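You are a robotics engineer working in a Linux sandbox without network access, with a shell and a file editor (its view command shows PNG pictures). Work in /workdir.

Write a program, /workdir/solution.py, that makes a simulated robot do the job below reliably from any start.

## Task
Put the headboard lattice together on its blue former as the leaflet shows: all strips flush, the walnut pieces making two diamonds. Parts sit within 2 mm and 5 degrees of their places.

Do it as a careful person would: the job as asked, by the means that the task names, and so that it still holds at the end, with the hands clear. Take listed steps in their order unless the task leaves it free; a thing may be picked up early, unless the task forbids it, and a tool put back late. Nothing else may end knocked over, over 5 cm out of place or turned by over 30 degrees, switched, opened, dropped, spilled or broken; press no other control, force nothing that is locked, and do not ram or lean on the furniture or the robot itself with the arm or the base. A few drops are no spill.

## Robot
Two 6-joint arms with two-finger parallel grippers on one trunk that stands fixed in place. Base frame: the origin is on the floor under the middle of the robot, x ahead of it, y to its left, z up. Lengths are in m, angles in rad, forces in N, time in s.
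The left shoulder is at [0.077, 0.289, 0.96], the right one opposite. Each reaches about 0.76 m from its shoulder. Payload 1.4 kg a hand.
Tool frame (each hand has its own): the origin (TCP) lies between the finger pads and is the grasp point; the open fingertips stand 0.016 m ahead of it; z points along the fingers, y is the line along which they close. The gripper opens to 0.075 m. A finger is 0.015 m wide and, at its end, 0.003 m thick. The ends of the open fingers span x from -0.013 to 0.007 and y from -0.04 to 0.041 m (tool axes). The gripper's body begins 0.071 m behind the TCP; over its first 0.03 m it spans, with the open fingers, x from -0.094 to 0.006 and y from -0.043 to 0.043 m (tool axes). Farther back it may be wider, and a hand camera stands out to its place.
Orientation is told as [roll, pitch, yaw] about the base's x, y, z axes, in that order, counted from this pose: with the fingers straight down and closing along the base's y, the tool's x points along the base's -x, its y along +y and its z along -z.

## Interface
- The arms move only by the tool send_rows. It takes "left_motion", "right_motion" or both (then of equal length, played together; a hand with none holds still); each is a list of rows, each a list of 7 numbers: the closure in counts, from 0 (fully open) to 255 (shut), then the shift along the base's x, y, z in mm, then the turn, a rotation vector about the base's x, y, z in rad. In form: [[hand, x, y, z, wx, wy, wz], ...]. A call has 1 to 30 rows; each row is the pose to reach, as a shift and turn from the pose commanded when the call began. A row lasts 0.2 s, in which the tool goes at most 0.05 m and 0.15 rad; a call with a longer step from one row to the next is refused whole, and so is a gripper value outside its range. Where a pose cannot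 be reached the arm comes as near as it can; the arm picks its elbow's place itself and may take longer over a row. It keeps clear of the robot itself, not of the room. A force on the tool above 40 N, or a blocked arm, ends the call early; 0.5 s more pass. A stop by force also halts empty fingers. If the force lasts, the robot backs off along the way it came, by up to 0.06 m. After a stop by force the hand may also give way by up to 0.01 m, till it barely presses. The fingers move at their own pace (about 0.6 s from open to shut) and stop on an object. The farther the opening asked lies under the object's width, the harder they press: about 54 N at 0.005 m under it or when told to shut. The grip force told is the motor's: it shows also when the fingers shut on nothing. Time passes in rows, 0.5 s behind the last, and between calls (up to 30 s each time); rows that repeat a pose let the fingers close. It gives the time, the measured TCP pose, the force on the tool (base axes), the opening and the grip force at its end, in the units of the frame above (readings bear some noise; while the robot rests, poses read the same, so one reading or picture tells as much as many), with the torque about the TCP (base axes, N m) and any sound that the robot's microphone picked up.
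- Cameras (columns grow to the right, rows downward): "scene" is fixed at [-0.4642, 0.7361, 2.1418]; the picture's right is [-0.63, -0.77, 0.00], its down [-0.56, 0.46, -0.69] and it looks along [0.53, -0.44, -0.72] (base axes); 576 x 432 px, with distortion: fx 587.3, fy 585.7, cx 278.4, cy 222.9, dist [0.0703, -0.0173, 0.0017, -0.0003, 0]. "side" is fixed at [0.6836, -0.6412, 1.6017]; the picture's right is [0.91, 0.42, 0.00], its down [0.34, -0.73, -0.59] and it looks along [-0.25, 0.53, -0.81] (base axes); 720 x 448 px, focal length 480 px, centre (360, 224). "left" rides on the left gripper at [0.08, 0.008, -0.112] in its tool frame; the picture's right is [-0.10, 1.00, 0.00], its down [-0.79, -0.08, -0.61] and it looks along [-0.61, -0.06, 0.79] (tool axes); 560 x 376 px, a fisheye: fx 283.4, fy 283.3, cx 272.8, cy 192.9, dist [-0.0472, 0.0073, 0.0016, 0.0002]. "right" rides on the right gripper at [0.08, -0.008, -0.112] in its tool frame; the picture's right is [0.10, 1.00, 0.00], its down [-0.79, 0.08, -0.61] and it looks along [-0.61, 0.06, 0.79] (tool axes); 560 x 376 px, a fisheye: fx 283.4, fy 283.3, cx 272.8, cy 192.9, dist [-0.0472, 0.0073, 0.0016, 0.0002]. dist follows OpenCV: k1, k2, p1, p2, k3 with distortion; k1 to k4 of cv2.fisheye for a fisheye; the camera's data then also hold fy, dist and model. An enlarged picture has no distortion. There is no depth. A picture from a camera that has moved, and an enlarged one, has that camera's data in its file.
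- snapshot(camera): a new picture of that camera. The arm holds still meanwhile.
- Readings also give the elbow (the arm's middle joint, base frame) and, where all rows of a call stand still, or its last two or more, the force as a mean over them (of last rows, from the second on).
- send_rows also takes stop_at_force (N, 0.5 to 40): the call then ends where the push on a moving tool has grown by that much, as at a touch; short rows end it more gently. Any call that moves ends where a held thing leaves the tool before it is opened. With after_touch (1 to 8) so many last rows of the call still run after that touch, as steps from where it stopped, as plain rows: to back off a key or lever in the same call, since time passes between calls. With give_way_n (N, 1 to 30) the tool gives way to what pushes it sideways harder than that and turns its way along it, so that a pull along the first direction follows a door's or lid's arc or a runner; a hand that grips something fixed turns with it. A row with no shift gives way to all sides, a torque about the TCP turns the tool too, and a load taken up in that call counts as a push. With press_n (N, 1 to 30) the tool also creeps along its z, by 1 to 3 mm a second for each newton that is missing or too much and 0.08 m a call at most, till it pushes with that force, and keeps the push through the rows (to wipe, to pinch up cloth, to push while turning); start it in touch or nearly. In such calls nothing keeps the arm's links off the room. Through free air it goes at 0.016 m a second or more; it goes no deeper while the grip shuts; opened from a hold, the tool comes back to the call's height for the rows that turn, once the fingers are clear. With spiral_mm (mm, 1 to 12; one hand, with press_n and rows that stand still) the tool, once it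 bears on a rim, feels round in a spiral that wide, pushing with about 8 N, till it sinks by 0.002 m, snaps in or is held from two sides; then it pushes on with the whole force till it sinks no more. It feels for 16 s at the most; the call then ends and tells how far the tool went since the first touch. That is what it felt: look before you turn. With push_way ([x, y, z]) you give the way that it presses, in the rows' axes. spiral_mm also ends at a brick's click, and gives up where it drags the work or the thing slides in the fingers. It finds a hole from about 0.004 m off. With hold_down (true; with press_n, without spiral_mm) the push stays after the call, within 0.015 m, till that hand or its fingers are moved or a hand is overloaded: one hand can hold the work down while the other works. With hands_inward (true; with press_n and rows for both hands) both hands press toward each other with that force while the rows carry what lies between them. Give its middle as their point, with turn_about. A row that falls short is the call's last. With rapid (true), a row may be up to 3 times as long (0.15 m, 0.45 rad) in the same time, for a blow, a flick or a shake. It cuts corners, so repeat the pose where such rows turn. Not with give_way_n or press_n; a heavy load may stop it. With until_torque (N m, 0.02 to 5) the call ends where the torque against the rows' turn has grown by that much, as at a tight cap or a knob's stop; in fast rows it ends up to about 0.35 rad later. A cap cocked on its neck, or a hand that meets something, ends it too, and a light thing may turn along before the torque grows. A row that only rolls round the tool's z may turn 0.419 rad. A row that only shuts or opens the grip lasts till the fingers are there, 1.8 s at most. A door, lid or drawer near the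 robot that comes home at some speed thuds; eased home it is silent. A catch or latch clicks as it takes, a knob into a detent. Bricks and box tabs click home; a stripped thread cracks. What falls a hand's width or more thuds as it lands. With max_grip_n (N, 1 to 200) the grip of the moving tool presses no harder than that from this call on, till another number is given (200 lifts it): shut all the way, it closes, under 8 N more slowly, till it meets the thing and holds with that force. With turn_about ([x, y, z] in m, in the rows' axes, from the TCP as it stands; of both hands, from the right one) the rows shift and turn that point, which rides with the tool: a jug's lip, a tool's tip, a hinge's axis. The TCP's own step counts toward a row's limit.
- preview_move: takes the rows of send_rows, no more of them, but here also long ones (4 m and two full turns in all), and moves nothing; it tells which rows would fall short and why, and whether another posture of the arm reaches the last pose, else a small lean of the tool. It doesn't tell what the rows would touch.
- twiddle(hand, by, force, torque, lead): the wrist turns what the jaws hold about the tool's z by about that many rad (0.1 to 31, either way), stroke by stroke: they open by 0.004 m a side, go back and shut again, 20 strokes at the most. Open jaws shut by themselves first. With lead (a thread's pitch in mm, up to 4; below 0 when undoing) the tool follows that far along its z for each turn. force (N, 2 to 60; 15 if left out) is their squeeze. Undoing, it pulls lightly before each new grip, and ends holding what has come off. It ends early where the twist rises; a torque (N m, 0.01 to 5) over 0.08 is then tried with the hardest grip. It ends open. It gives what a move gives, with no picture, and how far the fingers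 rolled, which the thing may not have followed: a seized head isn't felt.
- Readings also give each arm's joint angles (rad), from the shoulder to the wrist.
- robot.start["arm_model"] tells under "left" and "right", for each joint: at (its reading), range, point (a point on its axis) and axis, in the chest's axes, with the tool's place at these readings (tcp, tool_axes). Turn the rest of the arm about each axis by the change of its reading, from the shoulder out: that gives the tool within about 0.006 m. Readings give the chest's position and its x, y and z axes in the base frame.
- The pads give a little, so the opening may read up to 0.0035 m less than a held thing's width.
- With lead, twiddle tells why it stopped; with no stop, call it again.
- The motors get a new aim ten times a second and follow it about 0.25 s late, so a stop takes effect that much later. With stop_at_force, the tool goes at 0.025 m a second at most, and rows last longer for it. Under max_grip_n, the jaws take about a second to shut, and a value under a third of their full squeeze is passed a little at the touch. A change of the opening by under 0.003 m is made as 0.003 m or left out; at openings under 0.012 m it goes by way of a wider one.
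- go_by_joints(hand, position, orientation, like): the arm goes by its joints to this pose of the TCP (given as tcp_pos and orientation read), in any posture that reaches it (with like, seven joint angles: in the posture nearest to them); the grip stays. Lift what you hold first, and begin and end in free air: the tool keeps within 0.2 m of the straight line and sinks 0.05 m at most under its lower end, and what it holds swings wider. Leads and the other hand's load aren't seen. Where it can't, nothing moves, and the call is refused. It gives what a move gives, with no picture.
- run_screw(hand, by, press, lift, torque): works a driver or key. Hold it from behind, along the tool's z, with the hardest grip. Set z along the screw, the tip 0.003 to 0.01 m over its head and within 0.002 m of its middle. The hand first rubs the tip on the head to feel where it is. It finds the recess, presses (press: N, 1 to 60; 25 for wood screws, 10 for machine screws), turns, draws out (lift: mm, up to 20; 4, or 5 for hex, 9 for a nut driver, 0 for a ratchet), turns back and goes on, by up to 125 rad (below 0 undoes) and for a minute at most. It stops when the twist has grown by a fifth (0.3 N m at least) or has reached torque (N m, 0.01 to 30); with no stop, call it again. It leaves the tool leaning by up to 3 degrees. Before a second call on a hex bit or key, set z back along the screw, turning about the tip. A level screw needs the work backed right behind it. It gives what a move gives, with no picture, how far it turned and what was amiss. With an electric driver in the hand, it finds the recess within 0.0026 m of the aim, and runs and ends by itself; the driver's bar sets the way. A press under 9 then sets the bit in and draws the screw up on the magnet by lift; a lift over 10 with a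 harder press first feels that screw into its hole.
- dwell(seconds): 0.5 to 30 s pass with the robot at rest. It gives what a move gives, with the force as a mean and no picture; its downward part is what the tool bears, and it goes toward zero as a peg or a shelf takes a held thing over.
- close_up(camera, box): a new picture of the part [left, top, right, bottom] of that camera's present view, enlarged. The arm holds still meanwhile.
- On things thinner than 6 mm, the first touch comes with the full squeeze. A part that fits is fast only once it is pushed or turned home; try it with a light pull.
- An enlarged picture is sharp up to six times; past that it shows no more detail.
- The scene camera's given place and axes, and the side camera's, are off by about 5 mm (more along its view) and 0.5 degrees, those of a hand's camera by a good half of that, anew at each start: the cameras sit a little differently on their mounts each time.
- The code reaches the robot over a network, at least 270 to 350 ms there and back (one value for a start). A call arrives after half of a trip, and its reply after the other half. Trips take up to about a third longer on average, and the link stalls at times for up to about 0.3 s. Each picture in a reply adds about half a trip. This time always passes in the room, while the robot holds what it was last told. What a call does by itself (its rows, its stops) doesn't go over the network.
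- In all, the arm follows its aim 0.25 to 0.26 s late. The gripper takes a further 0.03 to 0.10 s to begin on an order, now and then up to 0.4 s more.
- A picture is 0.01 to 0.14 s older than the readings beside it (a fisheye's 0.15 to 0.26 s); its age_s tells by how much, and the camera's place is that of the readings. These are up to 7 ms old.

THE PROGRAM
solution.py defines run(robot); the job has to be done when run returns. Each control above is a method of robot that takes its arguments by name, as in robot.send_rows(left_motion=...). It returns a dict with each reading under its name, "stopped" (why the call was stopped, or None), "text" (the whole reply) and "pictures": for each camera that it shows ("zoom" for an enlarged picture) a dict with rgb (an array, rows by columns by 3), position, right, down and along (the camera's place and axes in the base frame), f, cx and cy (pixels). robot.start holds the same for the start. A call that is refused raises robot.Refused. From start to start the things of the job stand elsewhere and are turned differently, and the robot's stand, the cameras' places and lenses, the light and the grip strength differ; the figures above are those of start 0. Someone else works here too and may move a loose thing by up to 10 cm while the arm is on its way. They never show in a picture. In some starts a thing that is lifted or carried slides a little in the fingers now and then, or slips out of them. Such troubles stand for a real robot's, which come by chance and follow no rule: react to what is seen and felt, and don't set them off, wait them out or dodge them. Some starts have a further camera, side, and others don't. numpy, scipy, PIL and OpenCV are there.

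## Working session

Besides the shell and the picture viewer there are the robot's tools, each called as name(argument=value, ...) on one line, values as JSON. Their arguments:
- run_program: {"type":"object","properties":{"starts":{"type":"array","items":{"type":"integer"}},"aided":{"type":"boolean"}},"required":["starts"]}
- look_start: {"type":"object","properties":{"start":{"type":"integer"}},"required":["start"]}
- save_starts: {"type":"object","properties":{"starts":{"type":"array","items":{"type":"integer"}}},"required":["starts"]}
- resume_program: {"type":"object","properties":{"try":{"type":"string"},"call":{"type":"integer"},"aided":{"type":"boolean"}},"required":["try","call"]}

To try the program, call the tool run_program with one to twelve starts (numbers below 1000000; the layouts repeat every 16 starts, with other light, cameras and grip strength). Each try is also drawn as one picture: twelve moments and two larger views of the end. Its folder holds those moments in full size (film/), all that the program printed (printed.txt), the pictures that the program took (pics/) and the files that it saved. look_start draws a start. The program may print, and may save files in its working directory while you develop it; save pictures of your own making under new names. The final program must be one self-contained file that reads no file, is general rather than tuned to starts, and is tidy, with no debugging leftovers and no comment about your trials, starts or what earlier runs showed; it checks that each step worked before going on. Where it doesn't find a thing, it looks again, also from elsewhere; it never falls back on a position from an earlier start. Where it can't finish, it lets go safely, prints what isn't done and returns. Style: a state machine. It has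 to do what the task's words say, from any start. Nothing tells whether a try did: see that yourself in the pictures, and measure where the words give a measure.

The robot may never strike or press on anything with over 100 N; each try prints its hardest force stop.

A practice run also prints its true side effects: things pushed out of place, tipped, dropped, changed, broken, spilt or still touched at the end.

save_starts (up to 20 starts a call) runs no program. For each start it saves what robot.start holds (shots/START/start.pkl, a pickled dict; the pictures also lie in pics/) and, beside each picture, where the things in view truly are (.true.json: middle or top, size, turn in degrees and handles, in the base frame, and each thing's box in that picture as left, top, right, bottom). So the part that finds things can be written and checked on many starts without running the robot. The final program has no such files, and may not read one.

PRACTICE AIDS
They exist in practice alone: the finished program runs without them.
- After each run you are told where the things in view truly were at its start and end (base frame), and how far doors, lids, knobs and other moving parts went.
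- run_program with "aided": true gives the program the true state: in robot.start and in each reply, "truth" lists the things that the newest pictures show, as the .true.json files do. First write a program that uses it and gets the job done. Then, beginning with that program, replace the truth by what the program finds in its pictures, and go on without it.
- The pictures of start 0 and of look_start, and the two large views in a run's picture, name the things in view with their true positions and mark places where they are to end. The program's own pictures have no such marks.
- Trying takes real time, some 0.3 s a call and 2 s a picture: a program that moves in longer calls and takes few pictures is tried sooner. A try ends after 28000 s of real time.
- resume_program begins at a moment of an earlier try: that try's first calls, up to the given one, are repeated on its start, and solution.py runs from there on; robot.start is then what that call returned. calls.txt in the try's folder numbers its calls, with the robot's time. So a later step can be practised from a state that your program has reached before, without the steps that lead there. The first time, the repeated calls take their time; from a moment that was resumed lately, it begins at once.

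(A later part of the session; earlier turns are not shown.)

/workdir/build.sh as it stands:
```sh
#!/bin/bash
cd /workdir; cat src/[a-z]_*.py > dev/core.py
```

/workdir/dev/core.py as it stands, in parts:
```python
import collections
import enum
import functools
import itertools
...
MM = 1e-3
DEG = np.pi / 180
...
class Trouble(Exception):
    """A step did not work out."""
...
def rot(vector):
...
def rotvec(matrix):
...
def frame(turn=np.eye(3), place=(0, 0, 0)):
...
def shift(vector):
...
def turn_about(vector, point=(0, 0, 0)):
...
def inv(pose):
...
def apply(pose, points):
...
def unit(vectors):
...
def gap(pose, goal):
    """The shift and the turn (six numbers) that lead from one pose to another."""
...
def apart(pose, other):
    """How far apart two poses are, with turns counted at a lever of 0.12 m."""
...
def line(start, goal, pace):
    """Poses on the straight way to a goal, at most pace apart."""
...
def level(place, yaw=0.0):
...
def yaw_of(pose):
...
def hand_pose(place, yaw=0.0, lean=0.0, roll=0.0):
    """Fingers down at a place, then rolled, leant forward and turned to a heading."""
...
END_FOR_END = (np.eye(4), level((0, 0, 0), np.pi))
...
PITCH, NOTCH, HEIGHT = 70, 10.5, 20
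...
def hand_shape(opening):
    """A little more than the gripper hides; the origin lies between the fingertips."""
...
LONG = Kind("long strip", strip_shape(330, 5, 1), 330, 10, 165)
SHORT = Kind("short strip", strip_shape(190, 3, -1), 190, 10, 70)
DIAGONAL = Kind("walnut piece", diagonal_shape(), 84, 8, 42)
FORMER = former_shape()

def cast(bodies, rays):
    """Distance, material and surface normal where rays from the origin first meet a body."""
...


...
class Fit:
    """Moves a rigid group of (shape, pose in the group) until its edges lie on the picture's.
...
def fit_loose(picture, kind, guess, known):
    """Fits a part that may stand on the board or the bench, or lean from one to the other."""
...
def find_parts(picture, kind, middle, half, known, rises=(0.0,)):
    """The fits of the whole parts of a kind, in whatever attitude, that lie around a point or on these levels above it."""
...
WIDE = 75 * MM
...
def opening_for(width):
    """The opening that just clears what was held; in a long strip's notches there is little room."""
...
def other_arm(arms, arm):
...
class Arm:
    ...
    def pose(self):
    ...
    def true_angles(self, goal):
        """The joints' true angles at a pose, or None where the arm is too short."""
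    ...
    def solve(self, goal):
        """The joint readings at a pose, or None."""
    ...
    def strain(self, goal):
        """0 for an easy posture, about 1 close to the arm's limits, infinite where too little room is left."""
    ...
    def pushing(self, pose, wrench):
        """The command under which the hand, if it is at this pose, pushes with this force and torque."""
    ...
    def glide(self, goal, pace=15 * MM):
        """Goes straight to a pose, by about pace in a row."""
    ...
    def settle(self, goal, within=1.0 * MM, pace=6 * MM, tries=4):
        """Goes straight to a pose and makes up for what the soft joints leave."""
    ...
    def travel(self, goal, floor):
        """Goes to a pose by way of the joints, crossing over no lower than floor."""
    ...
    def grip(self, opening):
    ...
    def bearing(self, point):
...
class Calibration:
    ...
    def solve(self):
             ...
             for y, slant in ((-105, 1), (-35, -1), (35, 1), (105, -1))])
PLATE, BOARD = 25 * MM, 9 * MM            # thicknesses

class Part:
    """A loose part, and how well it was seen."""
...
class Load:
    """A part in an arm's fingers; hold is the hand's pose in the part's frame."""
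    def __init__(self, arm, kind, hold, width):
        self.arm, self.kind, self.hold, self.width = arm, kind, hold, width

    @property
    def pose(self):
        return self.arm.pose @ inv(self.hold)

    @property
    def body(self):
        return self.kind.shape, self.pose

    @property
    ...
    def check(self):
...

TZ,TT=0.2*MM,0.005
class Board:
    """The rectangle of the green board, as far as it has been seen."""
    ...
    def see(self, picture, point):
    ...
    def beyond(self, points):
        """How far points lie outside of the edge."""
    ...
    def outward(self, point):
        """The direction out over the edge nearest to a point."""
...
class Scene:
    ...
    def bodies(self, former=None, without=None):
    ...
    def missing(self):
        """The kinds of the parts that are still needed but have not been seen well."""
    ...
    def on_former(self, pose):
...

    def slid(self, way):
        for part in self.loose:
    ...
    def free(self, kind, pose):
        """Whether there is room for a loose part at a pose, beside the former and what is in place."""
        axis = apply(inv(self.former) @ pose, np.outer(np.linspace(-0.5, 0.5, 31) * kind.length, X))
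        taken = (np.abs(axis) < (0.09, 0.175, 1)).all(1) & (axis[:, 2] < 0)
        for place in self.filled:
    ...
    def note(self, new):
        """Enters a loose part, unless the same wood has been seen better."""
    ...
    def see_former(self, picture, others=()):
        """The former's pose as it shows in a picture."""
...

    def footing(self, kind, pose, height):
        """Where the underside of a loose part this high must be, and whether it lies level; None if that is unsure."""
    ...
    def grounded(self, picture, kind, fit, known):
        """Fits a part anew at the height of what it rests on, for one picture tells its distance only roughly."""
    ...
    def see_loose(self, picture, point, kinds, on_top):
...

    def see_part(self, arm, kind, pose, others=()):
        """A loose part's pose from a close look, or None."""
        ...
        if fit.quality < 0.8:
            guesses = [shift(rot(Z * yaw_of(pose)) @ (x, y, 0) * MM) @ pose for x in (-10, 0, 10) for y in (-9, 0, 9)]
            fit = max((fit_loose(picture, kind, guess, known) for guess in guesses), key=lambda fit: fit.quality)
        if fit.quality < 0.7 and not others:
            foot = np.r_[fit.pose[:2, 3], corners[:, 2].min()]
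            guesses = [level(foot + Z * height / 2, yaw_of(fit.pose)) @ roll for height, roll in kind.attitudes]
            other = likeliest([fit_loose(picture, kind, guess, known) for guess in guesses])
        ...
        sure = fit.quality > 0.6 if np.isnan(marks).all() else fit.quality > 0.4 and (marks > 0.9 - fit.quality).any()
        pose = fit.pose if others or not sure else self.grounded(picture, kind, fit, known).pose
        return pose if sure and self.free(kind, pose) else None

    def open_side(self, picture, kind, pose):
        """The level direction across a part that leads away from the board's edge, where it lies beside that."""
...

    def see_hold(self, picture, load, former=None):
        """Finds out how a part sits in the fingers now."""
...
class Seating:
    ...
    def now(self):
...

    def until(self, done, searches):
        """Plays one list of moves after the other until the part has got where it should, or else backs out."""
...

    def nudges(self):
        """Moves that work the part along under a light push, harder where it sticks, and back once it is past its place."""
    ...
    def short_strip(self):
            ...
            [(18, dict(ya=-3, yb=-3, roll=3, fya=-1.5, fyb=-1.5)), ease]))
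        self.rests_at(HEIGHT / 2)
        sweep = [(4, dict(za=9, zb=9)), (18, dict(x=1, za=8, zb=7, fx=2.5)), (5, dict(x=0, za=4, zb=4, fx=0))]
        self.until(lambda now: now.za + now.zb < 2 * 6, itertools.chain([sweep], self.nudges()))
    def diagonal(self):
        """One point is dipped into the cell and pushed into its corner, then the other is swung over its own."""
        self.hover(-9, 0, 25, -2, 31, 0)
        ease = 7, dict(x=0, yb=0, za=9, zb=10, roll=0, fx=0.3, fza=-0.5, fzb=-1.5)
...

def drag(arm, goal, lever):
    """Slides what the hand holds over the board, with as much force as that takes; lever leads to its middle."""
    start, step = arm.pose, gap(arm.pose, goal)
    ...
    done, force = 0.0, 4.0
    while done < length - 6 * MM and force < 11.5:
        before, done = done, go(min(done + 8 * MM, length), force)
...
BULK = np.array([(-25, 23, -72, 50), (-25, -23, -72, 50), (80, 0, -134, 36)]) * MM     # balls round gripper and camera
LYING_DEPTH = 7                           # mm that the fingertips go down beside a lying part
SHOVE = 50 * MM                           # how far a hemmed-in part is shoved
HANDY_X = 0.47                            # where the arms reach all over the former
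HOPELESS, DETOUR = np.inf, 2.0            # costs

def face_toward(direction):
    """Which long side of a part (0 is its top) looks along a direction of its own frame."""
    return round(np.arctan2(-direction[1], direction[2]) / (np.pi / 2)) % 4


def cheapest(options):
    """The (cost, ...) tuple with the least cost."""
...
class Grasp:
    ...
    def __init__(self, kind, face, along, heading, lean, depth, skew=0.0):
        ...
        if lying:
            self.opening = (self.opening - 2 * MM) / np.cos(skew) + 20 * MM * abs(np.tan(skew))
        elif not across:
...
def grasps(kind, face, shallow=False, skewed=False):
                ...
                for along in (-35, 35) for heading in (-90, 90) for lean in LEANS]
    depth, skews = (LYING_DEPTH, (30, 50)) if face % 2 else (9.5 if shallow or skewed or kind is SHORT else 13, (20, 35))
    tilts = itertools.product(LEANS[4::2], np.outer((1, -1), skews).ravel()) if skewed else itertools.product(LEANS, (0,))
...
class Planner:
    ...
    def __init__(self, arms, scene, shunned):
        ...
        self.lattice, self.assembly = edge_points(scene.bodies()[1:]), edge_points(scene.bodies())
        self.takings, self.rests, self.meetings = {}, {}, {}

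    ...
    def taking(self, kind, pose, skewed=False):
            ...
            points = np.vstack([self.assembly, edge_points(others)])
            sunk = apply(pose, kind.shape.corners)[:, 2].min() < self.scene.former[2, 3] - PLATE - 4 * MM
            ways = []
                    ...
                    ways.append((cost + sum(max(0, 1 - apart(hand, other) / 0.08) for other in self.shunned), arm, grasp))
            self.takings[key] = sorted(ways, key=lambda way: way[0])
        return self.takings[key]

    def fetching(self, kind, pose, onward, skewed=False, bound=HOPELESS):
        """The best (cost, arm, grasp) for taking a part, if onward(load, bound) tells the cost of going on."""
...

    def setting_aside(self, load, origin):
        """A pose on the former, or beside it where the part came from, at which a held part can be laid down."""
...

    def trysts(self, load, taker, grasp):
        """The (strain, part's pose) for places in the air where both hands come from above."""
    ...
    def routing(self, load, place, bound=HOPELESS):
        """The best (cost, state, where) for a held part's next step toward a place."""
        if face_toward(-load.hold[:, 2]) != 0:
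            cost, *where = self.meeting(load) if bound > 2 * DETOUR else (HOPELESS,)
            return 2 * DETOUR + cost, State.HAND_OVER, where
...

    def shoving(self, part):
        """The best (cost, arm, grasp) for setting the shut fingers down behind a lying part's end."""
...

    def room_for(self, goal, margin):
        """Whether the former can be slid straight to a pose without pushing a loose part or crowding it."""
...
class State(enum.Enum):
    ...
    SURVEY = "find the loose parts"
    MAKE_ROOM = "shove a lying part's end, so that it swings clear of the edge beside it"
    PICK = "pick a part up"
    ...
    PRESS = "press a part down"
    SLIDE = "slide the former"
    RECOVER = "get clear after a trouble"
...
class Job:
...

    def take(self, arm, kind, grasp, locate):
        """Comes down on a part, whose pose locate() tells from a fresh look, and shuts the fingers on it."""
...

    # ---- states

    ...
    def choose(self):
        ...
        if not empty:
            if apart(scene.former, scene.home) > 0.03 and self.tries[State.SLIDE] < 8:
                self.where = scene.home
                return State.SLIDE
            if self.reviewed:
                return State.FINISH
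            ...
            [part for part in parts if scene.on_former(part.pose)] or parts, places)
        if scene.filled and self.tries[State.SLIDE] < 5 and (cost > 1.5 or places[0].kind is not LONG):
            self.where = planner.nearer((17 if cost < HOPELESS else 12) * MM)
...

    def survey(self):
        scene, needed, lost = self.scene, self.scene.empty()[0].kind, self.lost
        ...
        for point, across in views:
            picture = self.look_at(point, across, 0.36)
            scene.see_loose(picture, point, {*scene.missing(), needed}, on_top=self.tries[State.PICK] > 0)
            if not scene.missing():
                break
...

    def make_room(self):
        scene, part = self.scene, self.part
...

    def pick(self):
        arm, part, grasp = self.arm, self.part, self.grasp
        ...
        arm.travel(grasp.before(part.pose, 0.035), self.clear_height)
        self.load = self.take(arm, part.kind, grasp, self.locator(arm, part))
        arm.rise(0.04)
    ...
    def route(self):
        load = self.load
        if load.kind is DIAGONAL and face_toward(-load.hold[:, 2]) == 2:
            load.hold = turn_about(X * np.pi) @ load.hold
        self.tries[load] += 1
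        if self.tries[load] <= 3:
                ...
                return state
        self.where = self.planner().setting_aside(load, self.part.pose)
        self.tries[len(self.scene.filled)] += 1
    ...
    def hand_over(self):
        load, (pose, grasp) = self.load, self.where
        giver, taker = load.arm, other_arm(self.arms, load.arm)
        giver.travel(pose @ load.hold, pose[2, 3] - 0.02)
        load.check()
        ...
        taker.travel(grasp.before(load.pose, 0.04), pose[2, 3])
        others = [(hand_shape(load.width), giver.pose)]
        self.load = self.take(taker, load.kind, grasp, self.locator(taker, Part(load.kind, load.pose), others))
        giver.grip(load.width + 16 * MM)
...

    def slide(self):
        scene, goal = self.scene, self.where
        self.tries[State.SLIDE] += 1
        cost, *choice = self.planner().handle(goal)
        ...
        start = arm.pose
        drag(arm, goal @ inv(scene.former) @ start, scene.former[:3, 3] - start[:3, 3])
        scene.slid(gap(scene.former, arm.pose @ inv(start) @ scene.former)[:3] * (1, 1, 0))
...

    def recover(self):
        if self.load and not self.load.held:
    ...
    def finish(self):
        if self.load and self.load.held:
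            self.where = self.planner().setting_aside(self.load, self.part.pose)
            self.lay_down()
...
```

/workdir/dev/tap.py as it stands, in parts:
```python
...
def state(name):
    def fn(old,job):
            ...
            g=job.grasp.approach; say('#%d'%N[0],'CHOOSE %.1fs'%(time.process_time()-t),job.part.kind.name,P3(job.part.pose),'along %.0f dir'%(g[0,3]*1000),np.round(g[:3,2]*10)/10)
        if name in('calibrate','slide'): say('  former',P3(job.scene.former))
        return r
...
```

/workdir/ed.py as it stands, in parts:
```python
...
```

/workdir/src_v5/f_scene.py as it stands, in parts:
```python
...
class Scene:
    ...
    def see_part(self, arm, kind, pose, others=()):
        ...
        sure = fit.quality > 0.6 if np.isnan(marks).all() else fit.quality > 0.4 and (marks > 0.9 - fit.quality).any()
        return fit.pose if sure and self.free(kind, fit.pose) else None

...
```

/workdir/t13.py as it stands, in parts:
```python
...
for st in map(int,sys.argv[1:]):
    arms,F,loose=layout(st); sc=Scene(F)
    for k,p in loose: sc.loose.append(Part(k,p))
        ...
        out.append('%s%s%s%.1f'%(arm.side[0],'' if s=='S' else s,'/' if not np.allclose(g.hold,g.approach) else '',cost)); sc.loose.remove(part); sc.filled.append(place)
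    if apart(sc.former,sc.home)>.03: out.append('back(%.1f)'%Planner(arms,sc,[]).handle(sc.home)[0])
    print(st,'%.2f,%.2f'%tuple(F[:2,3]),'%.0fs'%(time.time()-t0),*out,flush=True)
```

```bash
cd /workdir; cat > t42.py <<'EOF'
import sys,re; sys.path.insert(0,'/workdir/dev'); sys.path.insert(0,'/workdir')
from off import *
from multiprocessing import Pool
rows=pickle.load(open('/tmp/picks.pkl','rb'))
def e(a,b): D=inv(a)@b; return np.r_[D[0,3]*1000,D[2,3]*1000,np.degrees(rotvec(D[:3,:3]))[1]]
def variants(pic,k,fit,known,floor):
    eye,place=pic.pose[:3,3],fit.pose[:3,3]; G=[(k.shape,np.eye(4))]
    lev=level(place,yaw_of(fit.pose))
    ends=apply(fit.pose,np.outer((1,-1),X*k.length/2)); near=ends[np.linalg.norm(ends-eye,axis=1).argmin()]
    yield 'free',fit
    for tt in (0.002,0.005):
        yield 'level %g'%tt,Fit(pic,G,lev,(.006,.004,.008,.02,tt,.05),known,8)
    dz=floor+0.01-place[2]; g=shift((near-eye)*dz/(near-eye)[2])@lev
    for tz in (0.3,0.6,2):
        yield 'level z%g'%tz,Fit(pic,G,g,(.006,.004,tz*MM,.02,.003,.05),known,12)
def one(start):
    R=Run('039:%d'%start); out=[]
    for r in rows:
        if r['start']!=start or abs(r['pose'][2,2])<.7 or not(r['on'] or r['board'].beyond(r['pose'][:3,3])<-0.006): continue
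        job,arm,pic=R.at(r['n']); k=DIAGONAL if 'walnut' in r['kind'] else SHORT; known=job.scene.bodies()
        fit=fit_loose(pic,k,r['pose'],known); s=np.sign(r['hold0'][0,0])
        for name,f in variants(pic,k,fit,known,r['F'][2,3]+(0.02 if r['on'] else -PLATE)): out.append((r['kind'],name,*(e(r['true'],f.pose)*(s,1,s)),f.quality))
    return out
if __name__=='__main__':
    out=sum(Pool(2).map(one,sorted({r['start'] for r in rows})),[]); np.set_printoptions(precision=2)
    for key in dict.fromkeys(o[:2] for o in out):
        A=np.array([o[2:] for o in out if o[:2]==key]); print('%-14s%-12s'%key,len(A),A.mean(0),A.std(0),A.min(0)[:3].round(1),A.max(0)[:3].round(1))
EOF
time python t42.py; python - <<'EOF'
import json,glob
T=json.load(open(glob.glob('/workdir/shots/0/pics/*scene.true.json')[0]))['things']
print({(t['name'],tuple(t['size'])) for t in T})
EOF
```

```text
short strip   free         59 [ 0.16 -0.59 -0.99  0.83] [1.42 2.03 0.84 0.1 ] [-5.  -3.  -4.6] [3.7 9.  0.7]
short strip   level 0.002  59 [ 0.26 -0.74 -1.15  0.83] [1.25 1.27 0.81 0.1 ] [-5.1 -3.  -4. ] [3.3 3.3 1.4]
short strip   level 0.005  59 [ 0.22 -0.77 -1.13  0.83] [1.24 1.24 0.82 0.1 ] [-4.9 -3.  -3.9] [2.6 3.2 1.5]
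short strip   level z0.3   59 [-0.18 -1.4  -1.15  0.79] [2.25 2.45 0.81 0.14] [ -9.9 -10.   -4. ] [5.9 4.8 1.5]
short strip   level z0.6   59 [-0.16 -1.4  -1.15  0.79] [2.2  2.37 0.81 0.14] [ -9.8 -10.   -4. ] [5.7 4.6 1.5]
short strip   level z2     59 [ 0.   -1.25 -1.15  0.81] [1.76 1.64 0.81 0.11] [-7.4 -7.7 -4. ] [4.3 3.1 1.4]
walnut piece  free         69 [-1.57 -2.25  0.36  0.74] [1.98 1.78 0.9  0.08] [-6.  -7.8 -1.2] [4.8 2.5 3.1]
walnut piece  level 0.002  69 [-0.54 -1.35 -0.48  0.73] [1.77 2.06 0.86 0.09] [-6.  -9.8 -3.7] [8.2 7.9 2.6]
walnut piece  level 0.005  69 [-0.57 -1.38 -0.46  0.73] [1.78 2.07 0.86 0.09] [-5.9 -9.8 -3.7] [8.2 7.9 2.5]
walnut piece  level z0.3   69 [-0.22 -0.52 -0.48  0.71] [2.37 2.13 0.86 0.11] [-10.8  -6.9  -3.6] [8.5 8.9 2.6]
walnut piece  level z0.6   69 [-0.23 -0.56 -0.48  0.71] [2.36 2.12 0.86 0.11] [-10.8  -6.9  -3.7] [8.5 8.9 2.6]
walnut piece  level z2     69 [-0.47 -0.92 -0.48  0.72] [2.23 1.98 0.86 0.1 ] [-10.3  -6.6  -3.7] [8.4 8.3 2.6]
{('long lattice strip', (0.33, 0.01, 0.02)), ('short lattice strip', (0.01, 0.19, 0.02)), ('walnut diagonal', (0.084, 0.008, 0.02))}
real	0m20.119s
user	0m35.941s
sys	0m0.523s
```

```bash
cd /workdir; for s in 37 39 40 41 45; do echo "== $s"; grep -nE "found walnut.*\[[0-9]+ -?[0-9]+ 7[6-9][0-9]|TROUBLE|CHOOSE.*7[6-9][0-9] y" runs/039_start$s/out.txt | cut -d: -f2- | cut -c1-170; done
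```

```text
== 37
#221 CHOOSE 0.1s short strip [490 -41 794 y1 up1.0] along -35 dir [ 0.2  0.  -1. ]
#310 TROUBLE in seat : the walnut piece does not go in
#359 TROUBLE in inspect : the walnut piece at x -35, y 35 mm of the former is not in its place
#377 CHOOSE 0.3s walnut piece [476 -108 773 y-44 up1.0] along 0 dir [ 0.2  0.  -1. ]
#381 TROUBLE in pick : the walnut piece lies otherwise than it seemed
#402  found walnut piece 1.6s [465 -76 772 y-54 up1.0]0.51 [466 -153 771 y46 up1.0]0.75 [472 -231 766 y-44 up-0.0]0.77
#402 CHOOSE 1.2s walnut piece [472 -231 766 y-44 up-0.0] along 9 dir [ 0.2  1.  -0. ]
#404 TROUBLE in pick : the walnut piece is not where it was
#407  found walnut piece 1.8s [467 -153 769 y46 up1.0]0.80 [474 -224 762 y-43 up-0.0]0.89 [557 -270 766 y-0 up-0.0]0.76
#407 TROUBLE in choose : no walnut piece can be brought to its place
#410  found walnut piece 0.9s [385 -359 771 y-0 up1.0]0.70 [713 -315 799 y-0 up1.0]0.71
#412  found walnut piece 1.0s [394 -355 768 y1 up1.0]0.81
#414  found walnut piece 1.6s [380 -346 766 y-4 up1.0]0.84 [477 -238 765 y-42 up-0.0]0.79
#420  found walnut piece 1.1s [438 -73 795 y81 up0.0]1.00
#421 CHOOSE 5.8s walnut piece [438 -73 795 y81 up0.0] along 9 dir [ 0.1  1.  -0. ]
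#423 TROUBLE in pick : the walnut piece is not where it was
#425  found walnut piece 1.8s [380 -337 768 y-7 up1.0]0.70 [473 -87 770 y-48 up1.0]0.72
#425 CHOOSE 0.5s walnut piece [473 -87 770 y-48 up1.0] along 9 dir [-0.2  0.3 -0.9]
#428 TROUBLE in pick : the walnut piece is not where it was
== 39
#220 CHOOSE 0.1s short strip [481 29 793 y-0 up1.0] along -35 dir [ 0.3  0.  -0.9]
#295 TROUBLE in seat : the walnut piece does not go in
#353 TROUBLE in seat : the walnut piece does not go in
#407 CHOOSE 0.6s walnut piece [450 -54 793 y-45 up1.0] along 0 dir [ 0.3  0.  -0.9]
#459 TROUBLE in pick : the walnut piece lies otherwise than it seemed
#460 TROUBLE in recover : the right arm was stopped: stopped in row 7 (right hand): the force on the tool passed its limit at 40 N (the readings are from after the stop);
#461 TROUBLE in recover : the right arm was stopped: stopped in row 6 (right hand): the force on the tool passed its limit at 40 N (the readings are from after the stop);
#463 TROUBLE in pick : the right arm does not reach that far
#464 TROUBLE in recover : the right arm does not reach that far
== 40
#130 TROUBLE in pick : the left arm was stopped: stopped in row 6 (left hand): the held thing left the tool; the commanded pose is now the measured one
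#271 CHOOSE 0.1s short strip [450 99 792 y-1 up1.0] along -35 dir [ 0.5  0.  -0.9]
#492 TROUBLE in pick : the fingers do not get down beside the walnut piece
#527 TROUBLE in pick : the fingers do not get down beside the walnut piece
#561 CHOOSE 0.2s walnut piece [422 84 792 y134 up1.0] along 9 dir [-0.2  0.  -1. ]
#632 TROUBLE in inspect : the walnut piece at x -35, y -35 mm of the former is not in its place
#672 CHOOSE 0.4s walnut piece [442 -35 773 y45 up1.0] along 0 dir [ 0.3  0.  -1. ]
#674 TROUBLE in pick : the walnut piece is not where it was
#678  found walnut piece 1.6s [445 -54 764 y51 up0.0]0.83
#680  found walnut piece 0.9s [441 -47 766 y51 up0.0]0.79
#681 CHOOSE 1.3s walnut piece [441 -47 766 y51 up0.0] along 9 dir [ 0.2  1.  -0. ]
#683 TROUBLE in pick : the walnut piece is not where it was
#687  found walnut piece 1.2s [447 -49 765 y51 up0.0]0.88 [444 -59 761 y57 up0.0]0.82
#692  found walnut piece 1.7s [442 -47 768 y48 up0.0]0.84 [451 105 773 y46 up1.0]0.52 [525 -107 767 y46 up1.0]0.79 [505 27 786 y43 up1.0]0.67
#694 TROUBLE in pick : the walnut piece is not where it was
== 41
#249 CHOOSE 0.1s short strip [482 10 799 y1 up1.0] along -35 dir [ 0.3  0.  -0.9]
#438 TROUBLE in lay_down : a pose is out of the left arm's reach
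#439 TROUBLE in lay_down : a pose is out of the left arm's reach
#440 TROUBLE in lay_down : a pose is out of the left arm's reach
#440 TROUBLE in lay_down : a pose is out of the left arm's reach
#440 TROUBLE in lay_down : a pose is out of the left arm's reach
#440 TROUBLE in lay_down : a pose is out of the left arm's reach
#440 TROUBLE in lay_down : a pose is out of the left arm's reach
== 45
#260 CHOOSE 0.1s short strip [487 7 793 y1 up1.0] along -35 dir [ 0.3  0.  -0.9]
#415 TROUBLE in pick : the walnut piece is not in the fingers
#425  found walnut piece 1.2s [470 -208 773 y-43 up1.0]0.68
#425 CHOOSE 0.4s walnut piece [470 -208 773 y-43 up1.0] along 0 dir [ 0.5 -0.3 -0.8]
#427 TROUBLE in pick : the walnut piece is not where it was
#464 TROUBLE in pick : the fingers do not get down beside the walnut piece
#477 TROUBLE in pick : the walnut piece is not in the fingers
#516 TROUBLE in pick : the fingers do not get down beside the walnut piece
#572 CHOOSE 0.3s walnut piece [486 -6 798 y46 up1.0] along 0 dir [ 0.4  0.  -0.9]
#594 TROUBLE in choose : no walnut piece can be brought to its place
#597 TROUBLE in choose : no walnut piece can be brought to its place
```

```bash
cd /workdir; cat > /tmp/e2.py <<'EOF'
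import sys; sys.path.insert(0,'/workdir')
from ed import *
between('f_scene','    def footing(self','    def see_part(self','''    def see_loose(self, picture, point, kinds):
        """Enters the parts that show around a point of the board, beside the former."""
        self.board.see(picture, point)
        for kind in kinds:
            for fit in find_parts(picture, kind, point, 0.3, self.bodies()):
                if not self.on_former(fit.pose) and self.free(kind, fit.pose):
                    self.note(Part(kind, fit.pose, fit.quality))

    def see_on_top(self, picture, kinds):
        """Enters the loose parts that show on the former, if that itself shows well enough."""
        with contextlib.suppress(Trouble):
            former = self.see_former(picture)
            for kind in kinds:
                for fit in find_parts(picture, kind, former[:3, 3], 0.25, self.bodies(former), (0, HEIGHT * MM)):
                    pose = self.former @ inv(former) @ fit.pose
                    if self.on_former(pose) and self.free(kind, pose):
                        self.note(Part(kind, pose, fit.quality))

''')
sub('f_scene','''        pose = fit.pose if others or not sure else self.grounded(picture, kind, fit, known).pose
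        return pose if sure and self.free(kind, pose) else None''','''        return fit.pose if sure and self.free(kind, fit.pose) else None''')
sub('f_scene','TZ,TT=0.2*MM,0.005\n','')
sub('a_geom','import collections\n','import collections\nimport contextlib\n')
sub('i_job','''            picture = self.look_at(point, across, 0.36)
            scene.see_loose(picture, point, {*scene.missing(), needed}, on_top=self.tries[State.PICK] > 0)
''','''            picture, kinds = self.look_at(point, across, 0.36), {*scene.missing(), needed}
            if self.tries[State.PICK] and np.linalg.norm(point - scene.former[:3, 3]) < 0.26:
                scene.see_on_top(picture, kinds)
            scene.see_loose(picture, point, kinds)
''')
EOF
python /tmp/e2.py; ./build.sh
cat >> dev/tap.py <<'EOF'
_load2=load
def load(robot,run,n,state='*'):
    job,st=_load2(robot,run,n,state)
    if not hasattr(job.scene,'board'):
        b=job.scene.board=core.Board(job.scene.home)
        b.outline=core.apply(job.scene.home,[(x,y,0) for x in(-.229,.104) for y in(-.361,.396)])[:,:2].astype(np.float32)
        b.pose=job.scene.home@core.shift((-.0625,.0175,-core.PLATE)); b.half=np.array([.1685,.3805])
    return job,st
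EOF
cat > t43.py <<'EOF'
import sys; sys.path.insert(0,'/workdir/dev')
from off import *
np.set_printoptions(precision=2)
R=Run('039:41'); print([s[::2] for s in R.states if 400<s[0]<441])
job,_=tap.load(R,'039_start41',438,'lay_down'); load=job.load; arm=load.arm; sc=job.scene
goal=sc.former@job.where@load.hold
print(P3(sc.former@job.where),load.hold[:3,3]*1000,load.hold[:3,2],'\n',arm.limits.T)
for dz in (0,.01,.02,.03,.04,.05): g=shift(Z*dz)@goal; print(dz,g[2,3].round(3),arm.true_angles(g)-arm.errors[:6],arm.strain(g),arm.solve(g) is not None)
print(job.clear_height, job.planner().routing(load,job.place)[:2], job.tries[load])
EOF
python t43.py; awk '{n=substr($1,2)+0} /^#/ && n>=408 && n<=438' runs/039_start41/out.txt | cut -c1-150
```

```text
[(407, 'check'), (409, 'choose'), (409, 'pick'), (424, 'route'), (425, 'hand_over'), (437, 'route'), (438, 'lay_down'), (438, 'recover'), (438, 'route'), (439, 'lay_down'), (439, 'recover'), (439, 'route'), (440, 'route'), (440, 'lay_down'), (440, 'recover')]
[451 -469 748 y-4 up1.0] [25.61  0.43 -3.44] [ 0.09 -0.   -1.  ] 
 [[-2.58 -1.54  0.03 -1.54  0.03 -2.06]
 [ 3.02  2.06  3.05  1.54  3.11  2.06]]
#409  place walnut piece at x 35, y -35 [0.3 0.8] q 0.83 0.83
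#409 CHOOSE 12.3s walnut piece [448 -461 741 y-1 up0.0] along -26 dir [ 0.3  1.  -0. ]
#409 PICK right t1014
#411  part  q 0.55 1.3 2.2 -7.3 | -0.6 3.2 0.2 
#413  part  q 0.71 0.5 0.9 -0.4 | -0.5 0.2 -0.5 
#419  part  q 0.68 1.6 1.6 0.1 | -0.1 0.2 -0.6 
#423  took  w 18.7 -3.3 0.0 -0.6 | 0.0 -0.5 -0.0
#425 HAND_OVER right t1055
#428  part  q 0.95 2.7 -0.1 -4.7 | 0.2 0.9 -1.9 
#431  part  q 0.72 2.3 -0.2 -3.0 | -0.3 -5.3 0.7 
#434  took  w 7.1 0.2 0.0 0.6 | 0.0 0.1 0.0
#438 LAY_DOWN left t1085 walnut piece at x 35, y 35
#438 TROUBLE in lay_down : a pose is out of the left arm's reach
#438 RECOVER left t1085Traceback (most recent call last):
  File "/workdir/t43.py", line 8, in <module>
    for dz in (0,.01,.02,.03,.04,.05): g=shift(Z*dz)@goal; print(dz,g[2,3].round(3),arm.true_angles(g)-arm.errors[:6],arm.strain(g),arm.solve(g) is not None)
                                                                                    ~~~~~~~~~~~~~~~~~~^~~~~~~~~~~~~~~
TypeError: unsupported operand type(s) for -: 'NoneType' and 'float'
```

```bash
cd /workdir; cat > t43.py <<'EOF'
import sys; sys.path.insert(0,'/workdir/dev')
from off import *
np.set_printoptions(precision=2)
R=Run('039:41')
job,_=tap.load(R,'039_start41',438,'lay_down'); load=job.load; arm=load.arm; sc=job.scene; pl=job.planner()
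print(P3(sc.former),'\n',load.hold,face_toward(-load.hold[:,2]),load.width)
print(pl.routing(load,job.place)[:2])
for at in RESTS[DIAGONAL][:6]:
    for t in END_FOR_END:
        h=sc.former@at@t@load.hold; print(P3(h),posture_cost(arm,h),clearance(arm,h,opening_for(load.width),pl.lattice),(h[:3,:3]@arm.told_mount[:3,3])[2])
j,_=tap.load(R,'039_start41',425,'hand_over'); print(j.load.hold,'\n',j.where[1].hold)
EOF
python t43.py
```

```text
[506 -98 762 y1 up1.0] 
 [[-1.    0.01  0.09  0.03]
 [ 0.01  1.   -0.    0.  ]
 [-0.09 -0.   -1.   -0.  ]
 [ 0.    0.    0.    1.  ]] 0 0.008
(inf, <State.SEAT: 'guide the part into its place'>)
[475 -166 788 y135 up-1.0] inf 0.004181041827653172 0.11908068102052158
[438 -131 788 y-45 up-1.0] inf 0.004142175322094212 0.11908068102052158
[475 -170 788 y-135 up-1.0] inf 0.004241436751446894 0.11908068102052158
[440 -208 788 y45 up-1.0] inf 0.004361666862839066 0.11908068102052158
[474 -96 788 y135 up-1.0] inf 0.004181041827653227 0.11908068102052158
[437 -61 788 y-45 up-1.0] inf 0.004142175322094212 0.11908068102052158
[474 -100 788 y-135 up-1.0] inf 0.004241436751446783 0.11908068102052158
[439 -138 788 y45 up-1.0] inf 0.004361666862839177 0.11908068102052158
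[474 -26 788 y135 up-1.0] inf 0.004181041827653227 0.11908068102052158
[436 9 788 y-45 up-1.0] inf 0.004142175322094212 0.11908068102052158
[473 -30 788 y-135 up-1.0] inf 0.004241436751446894 0.11908068102052158
[438 -68 788 y45 up-1.0] inf 0.004361666862839177 0.11908068102052158
[[-0.97 -0.01  0.26 -0.02]
 [ 0.26  0.    0.97  0.  ]
 [-0.01  1.    0.    0.  ]
 [ 0.    0.    0.    1.  ]] 
 [[-1.    0.    0.09  0.03]
 [ 0.    1.    0.    0.  ]
 [-0.09  0.   -1.   -0.  ]
 [ 0.    0.    0.    1.  ]]
```

```bash
cd /workdir; cat > /tmp/e3.py <<'EOF'
import sys; sys.path.insert(0,'/workdir')
from ed import *
# shapes / scene
between('h_plan','def face_toward(direction):','def cheapest','')
sub('b_shapes','def cast(bodies, rays):','''def face_toward(direction):
    """Which long side of a part (0 is its top) looks along a direction of its own frame."""
    return round(np.arctan2(-direction[1], direction[2]) / (np.pi / 2)) % 4


def cast(bodies, rays):''')
sub('f_scene','PLATE, BOARD = 25 * MM, 9 * MM            # thicknesses','PLATE = 25 * MM                           # from the board up to the former\'s plate')
sub('f_scene','''        self.arm, self.kind, self.hold, self.width = arm, kind, hold, width

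''','''        self.arm, self.kind, self.hold, self.width = arm, kind, hold, width
        if kind is DIAGONAL and self.face == 2:
            self.hold = turn_about(X * np.pi) @ hold

    @property
    def face(self):
        """The side that is turned to the hand."""
        return face_toward(-self.hold[:, 2])

''')
sub('f_scene','''            guesses = [shift(rot(Z * yaw_of(pose)) @ (x, y, 0) * MM) @ pose for x in (-10, 0, 10) for y in (-9, 0, 9)]
''','''            guesses = [shift(rot(Z * yaw_of(pose)) @ (x, y, 0) * MM) @ pose for x in (-10, 0, 10) for y in (-9, 0, 9)]
            if self.on_former(pose) and not others:
                guesses += [pose @ turn_about(Y * rise * MM / end, X * end)
                            for rise in (10, 20) for end in (kind.length / 2, -kind.length / 2)]
''')
between('f_scene','    def open_side(self','    def see_hold(self','')
sub('f_scene','''        taken = (np.abs(axis) < (0.09, 0.175, 1)).all(1) & (axis[:, 2] < 0)''','''        taken = (np.abs(axis) < (0.09, 0.175, 1)).all(1) & (axis[:, 2] < 0)''')
# seating
between('g_seat','    def until(self','    def nudges(self','''    def until(self, done, searches, astray=lambda now: False):
        """Plays one list of moves after the other until the part has got where it should, or else backs out."""
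        for moves in searches:
            self.play(*moves)
            if not self.load.held or astray(self.now):
                break
            if done(self.now):
                return
        self.play((8, dict(zip(self.NAMES, np.r_[self.stance_at(self.arm.pose), np.zeros(5)]))), (12, dict(za=40, zb=40)))
        raise Trouble(f"the {self.load.kind.name} does not go in")

    def lower_by(self, excess):
        """Corrects the hold by what touch tells: the part's ends are this much lower, along the line of sight."""
        hand = self.arm.pose
        command, stance = self.hand_at(self.stance), self.stance_at(hand)
        sight = apply(self.mirror @ inv(self.place), [self.load.pose[:3, 3], apply(hand, self.arm.told_mount[:3, 3])])
        along, _, up = sight[1] - sight[0]
        stance[[0, 2, 4]] -= np.r_[np.mean(excess) * np.clip(along / up, -0.7, 0.7), excess]
        self.load.hold = self.load.hold @ inv(self.hand_at(stance)) @ hand
        self.stance[:6] = self.stance_at(command)

''')
sub('g_seat','        self.rests_at(HEIGHT / 2)\n','        self.lower_by(np.clip(np.array([self.now.za, self.now.zb]) - HEIGHT / 2, -2, 5))\n')
between('g_seat','        self.hover(-9, 0, 25','def drag(','''        self.hover(-12, 0, 28, -2, 28, 0)
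        self.play((8, dict(x=-12, ya=0, yb=-2, za=17, zb=17, roll=0, fzb=-1.3)), (2, {}))
        self.lower_by(np.full(2, np.clip(self.now.zb - HEIGHT, -6, 7)))
        self.until(lambda now: now.za < 17, (
            [(8, dict(x=-11, za=13, zb=19, roll=-3, fzb=-0.5))], [(8, dict(x=-19, za=11))]))
        ease = 7, dict(x=0, yb=0, za=9, zb=10, roll=0, fx=0.3, fyb=0, fza=-0.5, fzb=-1.5)

        def corner(side, push):
            return [(14, dict(x=1, yb=-2 * side, za=13, zb=19, roll=-3 * side, fx=push, fza=0, fzb=-0.5))]

        def swing(side, push):
            return [(4, dict(za=12, zb=16, fx=0.6 * push, fzb=-1.5)), (16, dict(yb=push * side, fyb=(push - 1.5) * side / 2)), ease]

        self.until(lambda now: now.zb < 15, (corner(1, 2), swing(1, 2), [(6, dict(zb=7, fzb=-2))],
                                             corner(-1, 3), swing(-1, 3), corner(1, 4), swing(1, 4)),
                   astray=lambda now: now.x > 7 or now.za > 17.5)


def push(arm, goal, force, *ways):
    """Comes straight down to a pose, presses there, goes along some ways as far as it gets, and rises."""
    above, command = arm.pose, arm.pushing(goal, np.r_[-Z * force, 0, 0, 0])
    arm.play([above, *line(above, goal, 3 * MM), *line(goal, command, 3 * MM), command, command])
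    for way in ways:
        start = arm.pose
        for _ in range(7):
            if gap(start, arm.pose)[:3] @ way < 0.9 * way @ way:
                before, command = command, shift(way / 5) @ command
                arm.play([before, *line(before, command, 2 * MM), command])
    arm.play([command, *line(command, shift(Z * 0.015) @ arm.pose, 3 * MM)])


''')
sub('g_seat','''def drag(arm, goal, lever):
    """Slides what the hand holds over the board, with as much force as that takes; lever leads to its middle."""''','''def drag(arm, goal, lever, most):
    """Slides the former over the board with the force that this takes, up to most; lever leads to its middle."""''')
sub('g_seat','force < 11.5','force < most')
# planning
sub('h_plan','''LYING_DEPTH = 7                           # mm that the fingertips go down beside a lying part
SHOVE = 50 * MM                           # how far a hemmed-in part is shoved
''','''SHOVE = 70 * MM                           # how far the fingers go to shove a part
''')
sub('h_plan','''        depth, skews''' if False else '''    depth, skews = (LYING_DEPTH, (30, 50)) if face % 2 else (9.5 if shallow or skewed or kind is SHORT else 13, (20, 35))''',
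'''    depth, skews = (7.5, (30, 50)) if face % 2 else (9.5 if shallow or skewed or kind is SHORT else 13, (20, 35))''')
sub('h_plan','self.opening = (self.opening - 2 * MM) / np.cos(skew)','self.opening = (self.opening - 3 * MM) / np.cos(skew)')
sub('h_plan','self.takings, self.rests, self.meetings = {}, {}, {}','self.takings, self.rests, self.meetings, self.onwards = {}, {}, {}, {}')
between('h_plan','            sunk = apply(pose','            self.takings[key] = sorted','''            sunk, ways = self.scene.sunk(kind, pose), []
            for arm, grasp in itertools.product(self.arms, grasps(kind, face_toward(pose[2]), sunk, skewed)):
                hand = pose @ grasp.approach
                cost = grasp.cost + pose_cost(arm, hand, grasp.opening, points)
                if cost < HOPELESS:
                    cost += sum(max(0, 1 - apart(hand, other) / 0.08) for other in self.shunned)
                    ways.append((cost + 0.3 * max(0, 4 - self.elbow_room(kind, pose, grasp) / MM), arm, grasp))
''')
sub('h_plan','''    def fetching(self''','''    def elbow_room(self, kind, pose, grasp):
        """How far the fingertips stay from the board's edge, where they go down beside it for a lying part."""
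        if face_toward(pose[2]) % 2 == 0 or not self.scene.sunk(kind, pose):
            return np.inf
        tips = apply(pose @ grasp.approach, np.outer((1, -1), Y * (grasp.opening / 2 + 4 * MM)))
        return self.scene.board.beyond(tips).min()

    def fetching(self''')
sub('h_plan','elbow_room','edge_room',2)
sub('f_scene','''    def slid(self''','''    def sunk(self, kind, pose):
        """Whether a part reaches down over the board's edge."""
        corners = apply(pose, kind.shape.corners)
        return bool(corners[:, 2].min() < self.board.pose[2, 3] - 4 * MM or self.board.beyond(pose[:3, 3]) > 0)

    def slid(self''')
between('h_plan','    def setting_aside(self','    def trysts(self','''    def setting_aside(self, load):
        """A pose in the former's frame, on it or on a free part of the board, at which a held part can be laid down."""
        scene, kind, board = self.scene, load.kind, self.scene.board
        height, roll = kind.attitudes[load.face % len(kind.attitudes)][0], turn_about(-X * load.face * np.pi / 2)
        taken, spots = edge_points([(FORMER, scene.former)] + [part.body for part in scene.loose]), []
        for x, y, yaw in itertools.product(*(np.arange(-half, half, 0.03) for half in board.half), range(0, 180, 45)):
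            pose = board.pose @ level((x, y, height / 2), yaw * DEG)
            room = (np.abs(apply(inv(pose), taken)[:, :2]) - (kind.length / 2, 0)).max(1).min()
            if room > 0.025 and board.beyond(apply(pose, kind.shape.corners)).max() < -0.005 and not scene.on_former(pose):
                spots.append(inv(scene.former) @ pose)
        spots += [shift(Z * (height - HEIGHT * MM) / 2) @ at for at in RESTS[kind]]
        options = (self.setting(load, spot @ roll) for spot in spots)
        cost, at = cheapest((cost + 3 * abs((scene.former @ at)[1, 3]), at) for cost, at in options)
        if cost == HOPELESS:
            raise Trouble(f"there is nowhere to lay the {kind.name} down")
        return at

    def meeting(self, load, place):
        """The best (cost, part's pose in the air, grasp) for the other hand to take a part a quarter turn round."""
        key = load.arm, load.hold.tobytes(), place
        if key not in self.meetings:
            taker, solids = other_arm(self.arms, load.arm), hand_shape(load.width + 0.012).corners.reshape(-1, 8, 1, 3)
            giver = apply(load.hold, np.linspace(solids, solids.swapaxes(1, 2), 8).reshape(-1, 3))
            faces = (1, 3) if load.face == 2 else (0, 2) if load.kind is DIAGONAL else (0,)
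            best = HOPELESS, None, None
            for grasp in sorted((grasp for face in faces for grasp in grasps(load.kind, face)), key=lambda g: g.cost):
                room = clearance(taker, grasp.hold, grasp.opening, giver)
                cost = grasp.cost + max(0, 1 - room / (15 * MM))
                if room > 4 * MM and cost < best[0] - 0.2:
                    cost += self.onward(taker, grasp, place) / 3
                    trysts = self.trysts(load, taker, grasp) if cost < best[0] - 0.2 else ()
                    best = cheapest([best, *((cost + strain, pose, grasp) for strain, pose in trysts)])
            self.meetings[key] = best
        return self.meetings[key]

    def onward(self, arm, grasp, place):
        """The cost of going on with a part that has been handed over."""
        if (arm, grasp, place) not in self.onwards:
            load = Load(arm, place.kind, grasp.hold, grasp.width)
            self.onwards[arm, grasp, place] = min(self.routing(load, place)[0], 3 * DETOUR) if load.face == 0 else 0
        return self.onwards[arm, grasp, place]

''')
sub('h_plan','''        if face_toward(-load.hold[:, 2]) != 0:
            cost, *where = self.meeting(load) if''','''        if load.face != 0:
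            cost, *where = self.meeting(load, place) if''')
between('h_plan','    def shoving(self','    def room_for(self','''    def nudging(self, part, hemmed_in):
        """The best (cost, arm, hand's pose in the part's frame, ways) for shifting a part with the shut fingers.

        A part that is hemmed in by the board's edge is shoved along it from behind, at its inner corner, so that
        it swings clear. Any other is raked toward the arm by one end.
        """
        points, options = edge_points(self.scene.bodies() + [other.body for other in self.scene.loose]), []
        middle, axis, half = part.pose[:3, 3], unit(part.pose[:3, 0] * (1, 1, 0)), part.kind.length / 2
        foot = middle - Z * (part.kind.attitudes[face_toward(part.pose[2]) % 2][0] / 2)
        for arm, end, back, lean in itertools.product(self.arms, (1, -1), (0, np.pi), range(-20, 60, 5)):
            if hemmed_in:
                point, heading = foot + end * axis * (half + 20 * MM), yaw_of(part.pose) + back
                ways = [-self.scene.board.outward(middle) * 14 * MM, -end * axis * SHOVE]
            else:
                inward = unit((arm.base - middle) * (1, 1, 0))
                point, heading = foot + end * axis * half * 0.6 - inward * (35 + max(lean, 0) / 3) * MM, arm.bearing(middle) + back
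                ways = [inward * (SHOVE + 20 * MM)]
            hand = hand_pose(point + Z * 7 * MM * abs(np.sin(lean * DEG)), heading, lean * DEG)
            cost = pose_cost(arm, hand, 0, points) + posture_cost(arm, shift(sum(ways)) @ hand) + abs(lean - 10) / 60
            if cost < HOPELESS:
                swept = [shift(sum(ways) * share) @ part.pose for share in (0.4, 0.8)]
                cost += sum(np.linalg.norm(gap(pose, other.pose)[:3]) < half + other.kind.length / 2 - 20 * MM
                            for pose in swept for other in self.scene.loose if other is not part)
                options.append((cost + self.scene.board.beyond(point) * 10 * (not hemmed_in), arm, inv(part.pose) @ hand, ways))
        return min(options, key=lambda option: option[0], default=None)

    def backing(self, distance):
        """The best (cost, arm, pose) for the open fingers to stand before the former's near side, and push it back."""
        points, former = edge_points(self.scene.bodies() + [part.body for part in self.scene.loose]), self.scene.former
        poses = [hand_pose((-0.118, 0, -12 * MM), heading, lean * DEG)
                 for heading, leans in ((0, range(20, 45, 5)), (np.pi, range(-20, 5, 5))) for lean in leans]
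        return cheapest((pose_cost(arm, former @ pose, WIDE, points) + posture_cost(arm, former @ shift(X * distance) @ pose), arm, pose)
                        for arm in self.arms for pose in poses)

''')
# job
sub('i_job','''    MAKE_ROOM = "shove a lying part's end, so that it swings clear of the edge beside it"''','''    NUDGE = "nudge a part to where it can be taken"''')
sub('i_job','''    SLIDE = "slide the former"''','''    DRAW_NEAR = "draw the former nearer"
    PUSH_BACK = "push the former back to its place"''')
between('i_job','    def take(self','    # ---- states','''    def take(self, arm, kind, grasp, locate, lying=False):
        """Comes down on a part, whose pose locate() tells from a fresh look, and shuts the fingers on it.

        Beside a lying part the fingertips go on down until they bear on what it lies on.
        """
        pose = locate()
        for opening in (grasp.opening, (grasp.opening + grasp.width) / 2 + MM):
            arm.settle(grasp.before(pose, 0.02), 2 * MM, tries=2)
            if opening < arm.opening:
                arm.grip(opening)
            pose = locate()
            goal = pose @ grasp.approach
            arm.glide(goal, 5 * MM)
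            arm.settle(goal, 1.8 * MM, tries=1)
            if lying or gap(goal, arm.pose)[:3] @ pose[:3, :3] @ grasp.back < 4.5 * MM and apart(arm.pose, goal) < 8 * MM:
                break
        else:
            raise Trouble(f"the fingers do not get down beside the {kind.name}")
        if lying:
            arm.glide(shift(-Z * 7 * MM) @ goal, 3 * MM)
            goal[2, 3] = arm.pose[2, 3]
        else:
            arm.settle(goal, 1.8 * MM, tries=1)
        miss = inv(goal) @ arm.pose
        arm.grip(0)
        load = Load(arm, kind, grasp.hold @ shift(miss[:3, 3] * (1, 0, 1)) @ turn_about(Y * rotvec(miss[:3, :3])), grasp.width)
        load.check()
        return load

    def locate(self, part, hand=None, others=()):
        """Finds a part anew from where the arm stands, and makes sure that a pose of the hand at it still suits."""
        before, pose = part.pose, self.scene.see_part(self.arm, part.kind, part.pose, others)
        if pose is None:
            raise Trouble(f"the {part.kind.name} is not where it was")
        part.pose = pose
        if hand is not None and (face_toward(before[2]) != face_toward(pose[2]) or self.arm.strain(pose @ hand) == np.inf):
            self.scene.note(Part(part.kind, pose))
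            self.lost = None
            raise Trouble(f"the {part.kind.name} lies otherwise than it seemed")
        return pose

''')
sub('i_job','''            if apart(scene.former, scene.home) > 0.03 and self.tries[State.SLIDE] < 8:
                self.where = scene.home
                return State.SLIDE
''','''            if (inv(scene.former) @ scene.home)[0, 3] > 0.02 and self.tries[State.PUSH_BACK] < 3:
                return State.PUSH_BACK
''')
between('i_job','        if scene.filled and self.tries[State.SLIDE] < 5','    def survey(self','''        if scene.filled and self.tries[State.DRAW_NEAR] < 5 and (cost > 1.5 or places[0].kind is not LONG):
            self.where = planner.nearer((17 if cost < HOPELESS else 12) * MM)
            if self.where is not None:
                return State.DRAW_NEAR
        nudges = self.tries[State.NUDGE, len(scene.filled)]
        if cost < HOPELESS:
            part = self.part
            room = planner.edge_room(part.kind, part.pose, self.grasp)
            failures = sum(np.linalg.norm(gap(hand, part.pose)[:3]) < part.kind.length * 0.6 for hand in self.shunned)
            self.where = room < 12 * MM and failures + (room < -3 * MM) > nudges and planner.nudging(part, True)
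        else:
            self.part = min(parts, key=lambda part: part.pose[0, 3])
            self.where = nudges < 4 and not scene.on_former(self.part.pose) and planner.nudging(self.part, False)
        if self.where:
            return State.NUDGE
        if cost == HOPELESS:
            scene.loose = [part for part in scene.loose if part not in parts]
            raise Trouble(f"no {places[0].kind.name} can be brought to its place")
        self.use(arm)
        return State.PICK

''')
between('i_job','    def make_room(self','    def pick(self','''    def nudge(self):
        scene, part, (_, arm, hand, ways) = self.scene, self.part, self.where
        self.tries[State.NUDGE, len(scene.filled)] += 1
        scene.loose.remove(part)
        self.lost, self.use(arm).opening = part.pose, WIDE
        arm.travel(shift(Z * 0.04) @ part.pose @ hand, self.clear_height)
        start = self.locate(part, hand) @ hand
        arm.grip(0)
        arm.settle(shift(Z * 0.02) @ start, 2 * MM)
        push(arm, start, 2.5, *ways)
        arm.rise(0.035)
        self.lost = shift(ways[-1] * 0.7) @ part.pose
        return State.CHOOSE

''')
sub('i_job','''        self.load = self.take(arm, part.kind, grasp, self.locator(arm, part))''','''        self.load = self.take(arm, part.kind, grasp, lambda: self.locate(part, grasp.approach), face_toward(part.pose[2]) % 2)''')
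sub('i_job','''        if load.kind is DIAGONAL and face_toward(-load.hold[:, 2]) == 2:
            load.hold = turn_about(X * np.pi) @ load.hold
''','')
sub('i_job','setting_aside(load, self.part.pose)','setting_aside(load)')
sub('i_job','setting_aside(self.load, self.part.pose)','setting_aside(self.load)')
sub('i_job','''        giver, taker = load.arm, other_arm(self.arms, load.arm)
''','''        giver, taker = load.arm, other_arm(self.arms, load.arm)
''')
sub('i_job','''        others = [(hand_shape(load.width), giver.pose)]
        self.load = self.take(taker, load.kind, grasp, self.locator(taker, Part(load.kind, load.pose), others))''','''        self.arm, part, others = taker, Part(load.kind, load.pose), [(hand_shape(load.width), giver.pose)]
        self.load = self.take(taker, load.kind, grasp, lambda: self.locate(part, others=others))''')
sub('i_job','''    def slide(self):
        scene, goal = self.scene, self.where
        self.tries[State.SLIDE] += 1''','''    def draw_near(self):
        scene, goal = self.scene, self.where
        self.tries[State.DRAW_NEAR] += 1''')
sub('i_job','scene.former[:3, 3] - start[:3, 3])','scene.former[:3, 3] - start[:3, 3], 11.5)')
sub('i_job','''    def recover(self):''','''    def push_back(self):
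        scene = self.scene
        self.tries[State.PUSH_BACK] += 1
        distance = (inv(scene.former) @ scene.home)[0, 3]
        cost, arm, hand = self.planner().backing(distance + 0.02)
        if cost == HOPELESS:
            raise Trouble("no hand gets there")
        self.use(arm).opening = WIDE
        arm.travel(shift(Z * 0.05) @ scene.former @ hand, self.clear_height)
        arm.settle(scene.see_former(arm.look()) @ hand, 3 * MM, tries=2)
        start, way = arm.pose, scene.former[:3, 0]
        drag(arm, shift(way * (distance + 0.018)) @ start, np.zeros(3), 16)
        scene.slid(way * max(0, gap(start, arm.pose)[:3] @ way - 0.012))
        arm.glide(shift(-way * 0.015) @ arm.pose, 5 * MM)
        arm.rise(0.06)
        scene.see_former(arm.look())
        return State.CHOOSE

    def recover(self):''')
EOF
python /tmp/e3.py; ./build.sh; sed -i "s/if name in('calibrate','slide')/if name in('calibrate','draw_near','push_back')/" dev/tap.py; sed -i 's/Planner(arms,sc,\[\]).handle(sc.home)\[0\])/Planner(arms,sc,[]).backing(sc.home[0,3]-sc.former[0,3]+.02)[0]+0)/; s/sc=Scene(F)$/sc=Scene(F); sc.board.pose=F@shift((-.0625,.0175,-PLATE)); sc.board.half=np.array([.1685,.3805])/' t13.py; (python t13.py 0 1 2 3 4 5 6 7 & python t13.py 8 9 10 11 12 13 14 15; wait) 2>&1 | cut -c1-220
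```

```text
Traceback (most recent call last):
  File "/workdir/t13.py", line 17, in <module>
    if apart(sc.former,sc.home)>.03: out.append('back(%.1f)'%Planner(arms,sc,[]).backing(sc.home[0,3]-sc.former[0,3]+.02)[0]+0)
                                                ~~~~~~~~~~~~~~~~~~~~~~~~~~~~~~~~~~~~~~~~~~~~~~~~~~~~~~~~~~~~~~~~~~~~~~~~~~~~^~
TypeError: can only concatenate str (not "int") to str
Traceback (most recent call last):
  File "/workdir/t13.py", line 17, in <module>
    if apart(sc.former,sc.home)>.03: out.append('back(%.1f)'%Planner(arms,sc,[]).backing(sc.home[0,3]-sc.former[0,3]+.02)[0]+0)
                                                ~~~~~~~~~~~~~~~~~~~~~~~~~~~~~~~~~~~~~~~~~~~~~~~~~~~~~~~~~~~~~~~~~~~~~~~~~~~~^~
TypeError: can only concatenate str (not "int") to str
```

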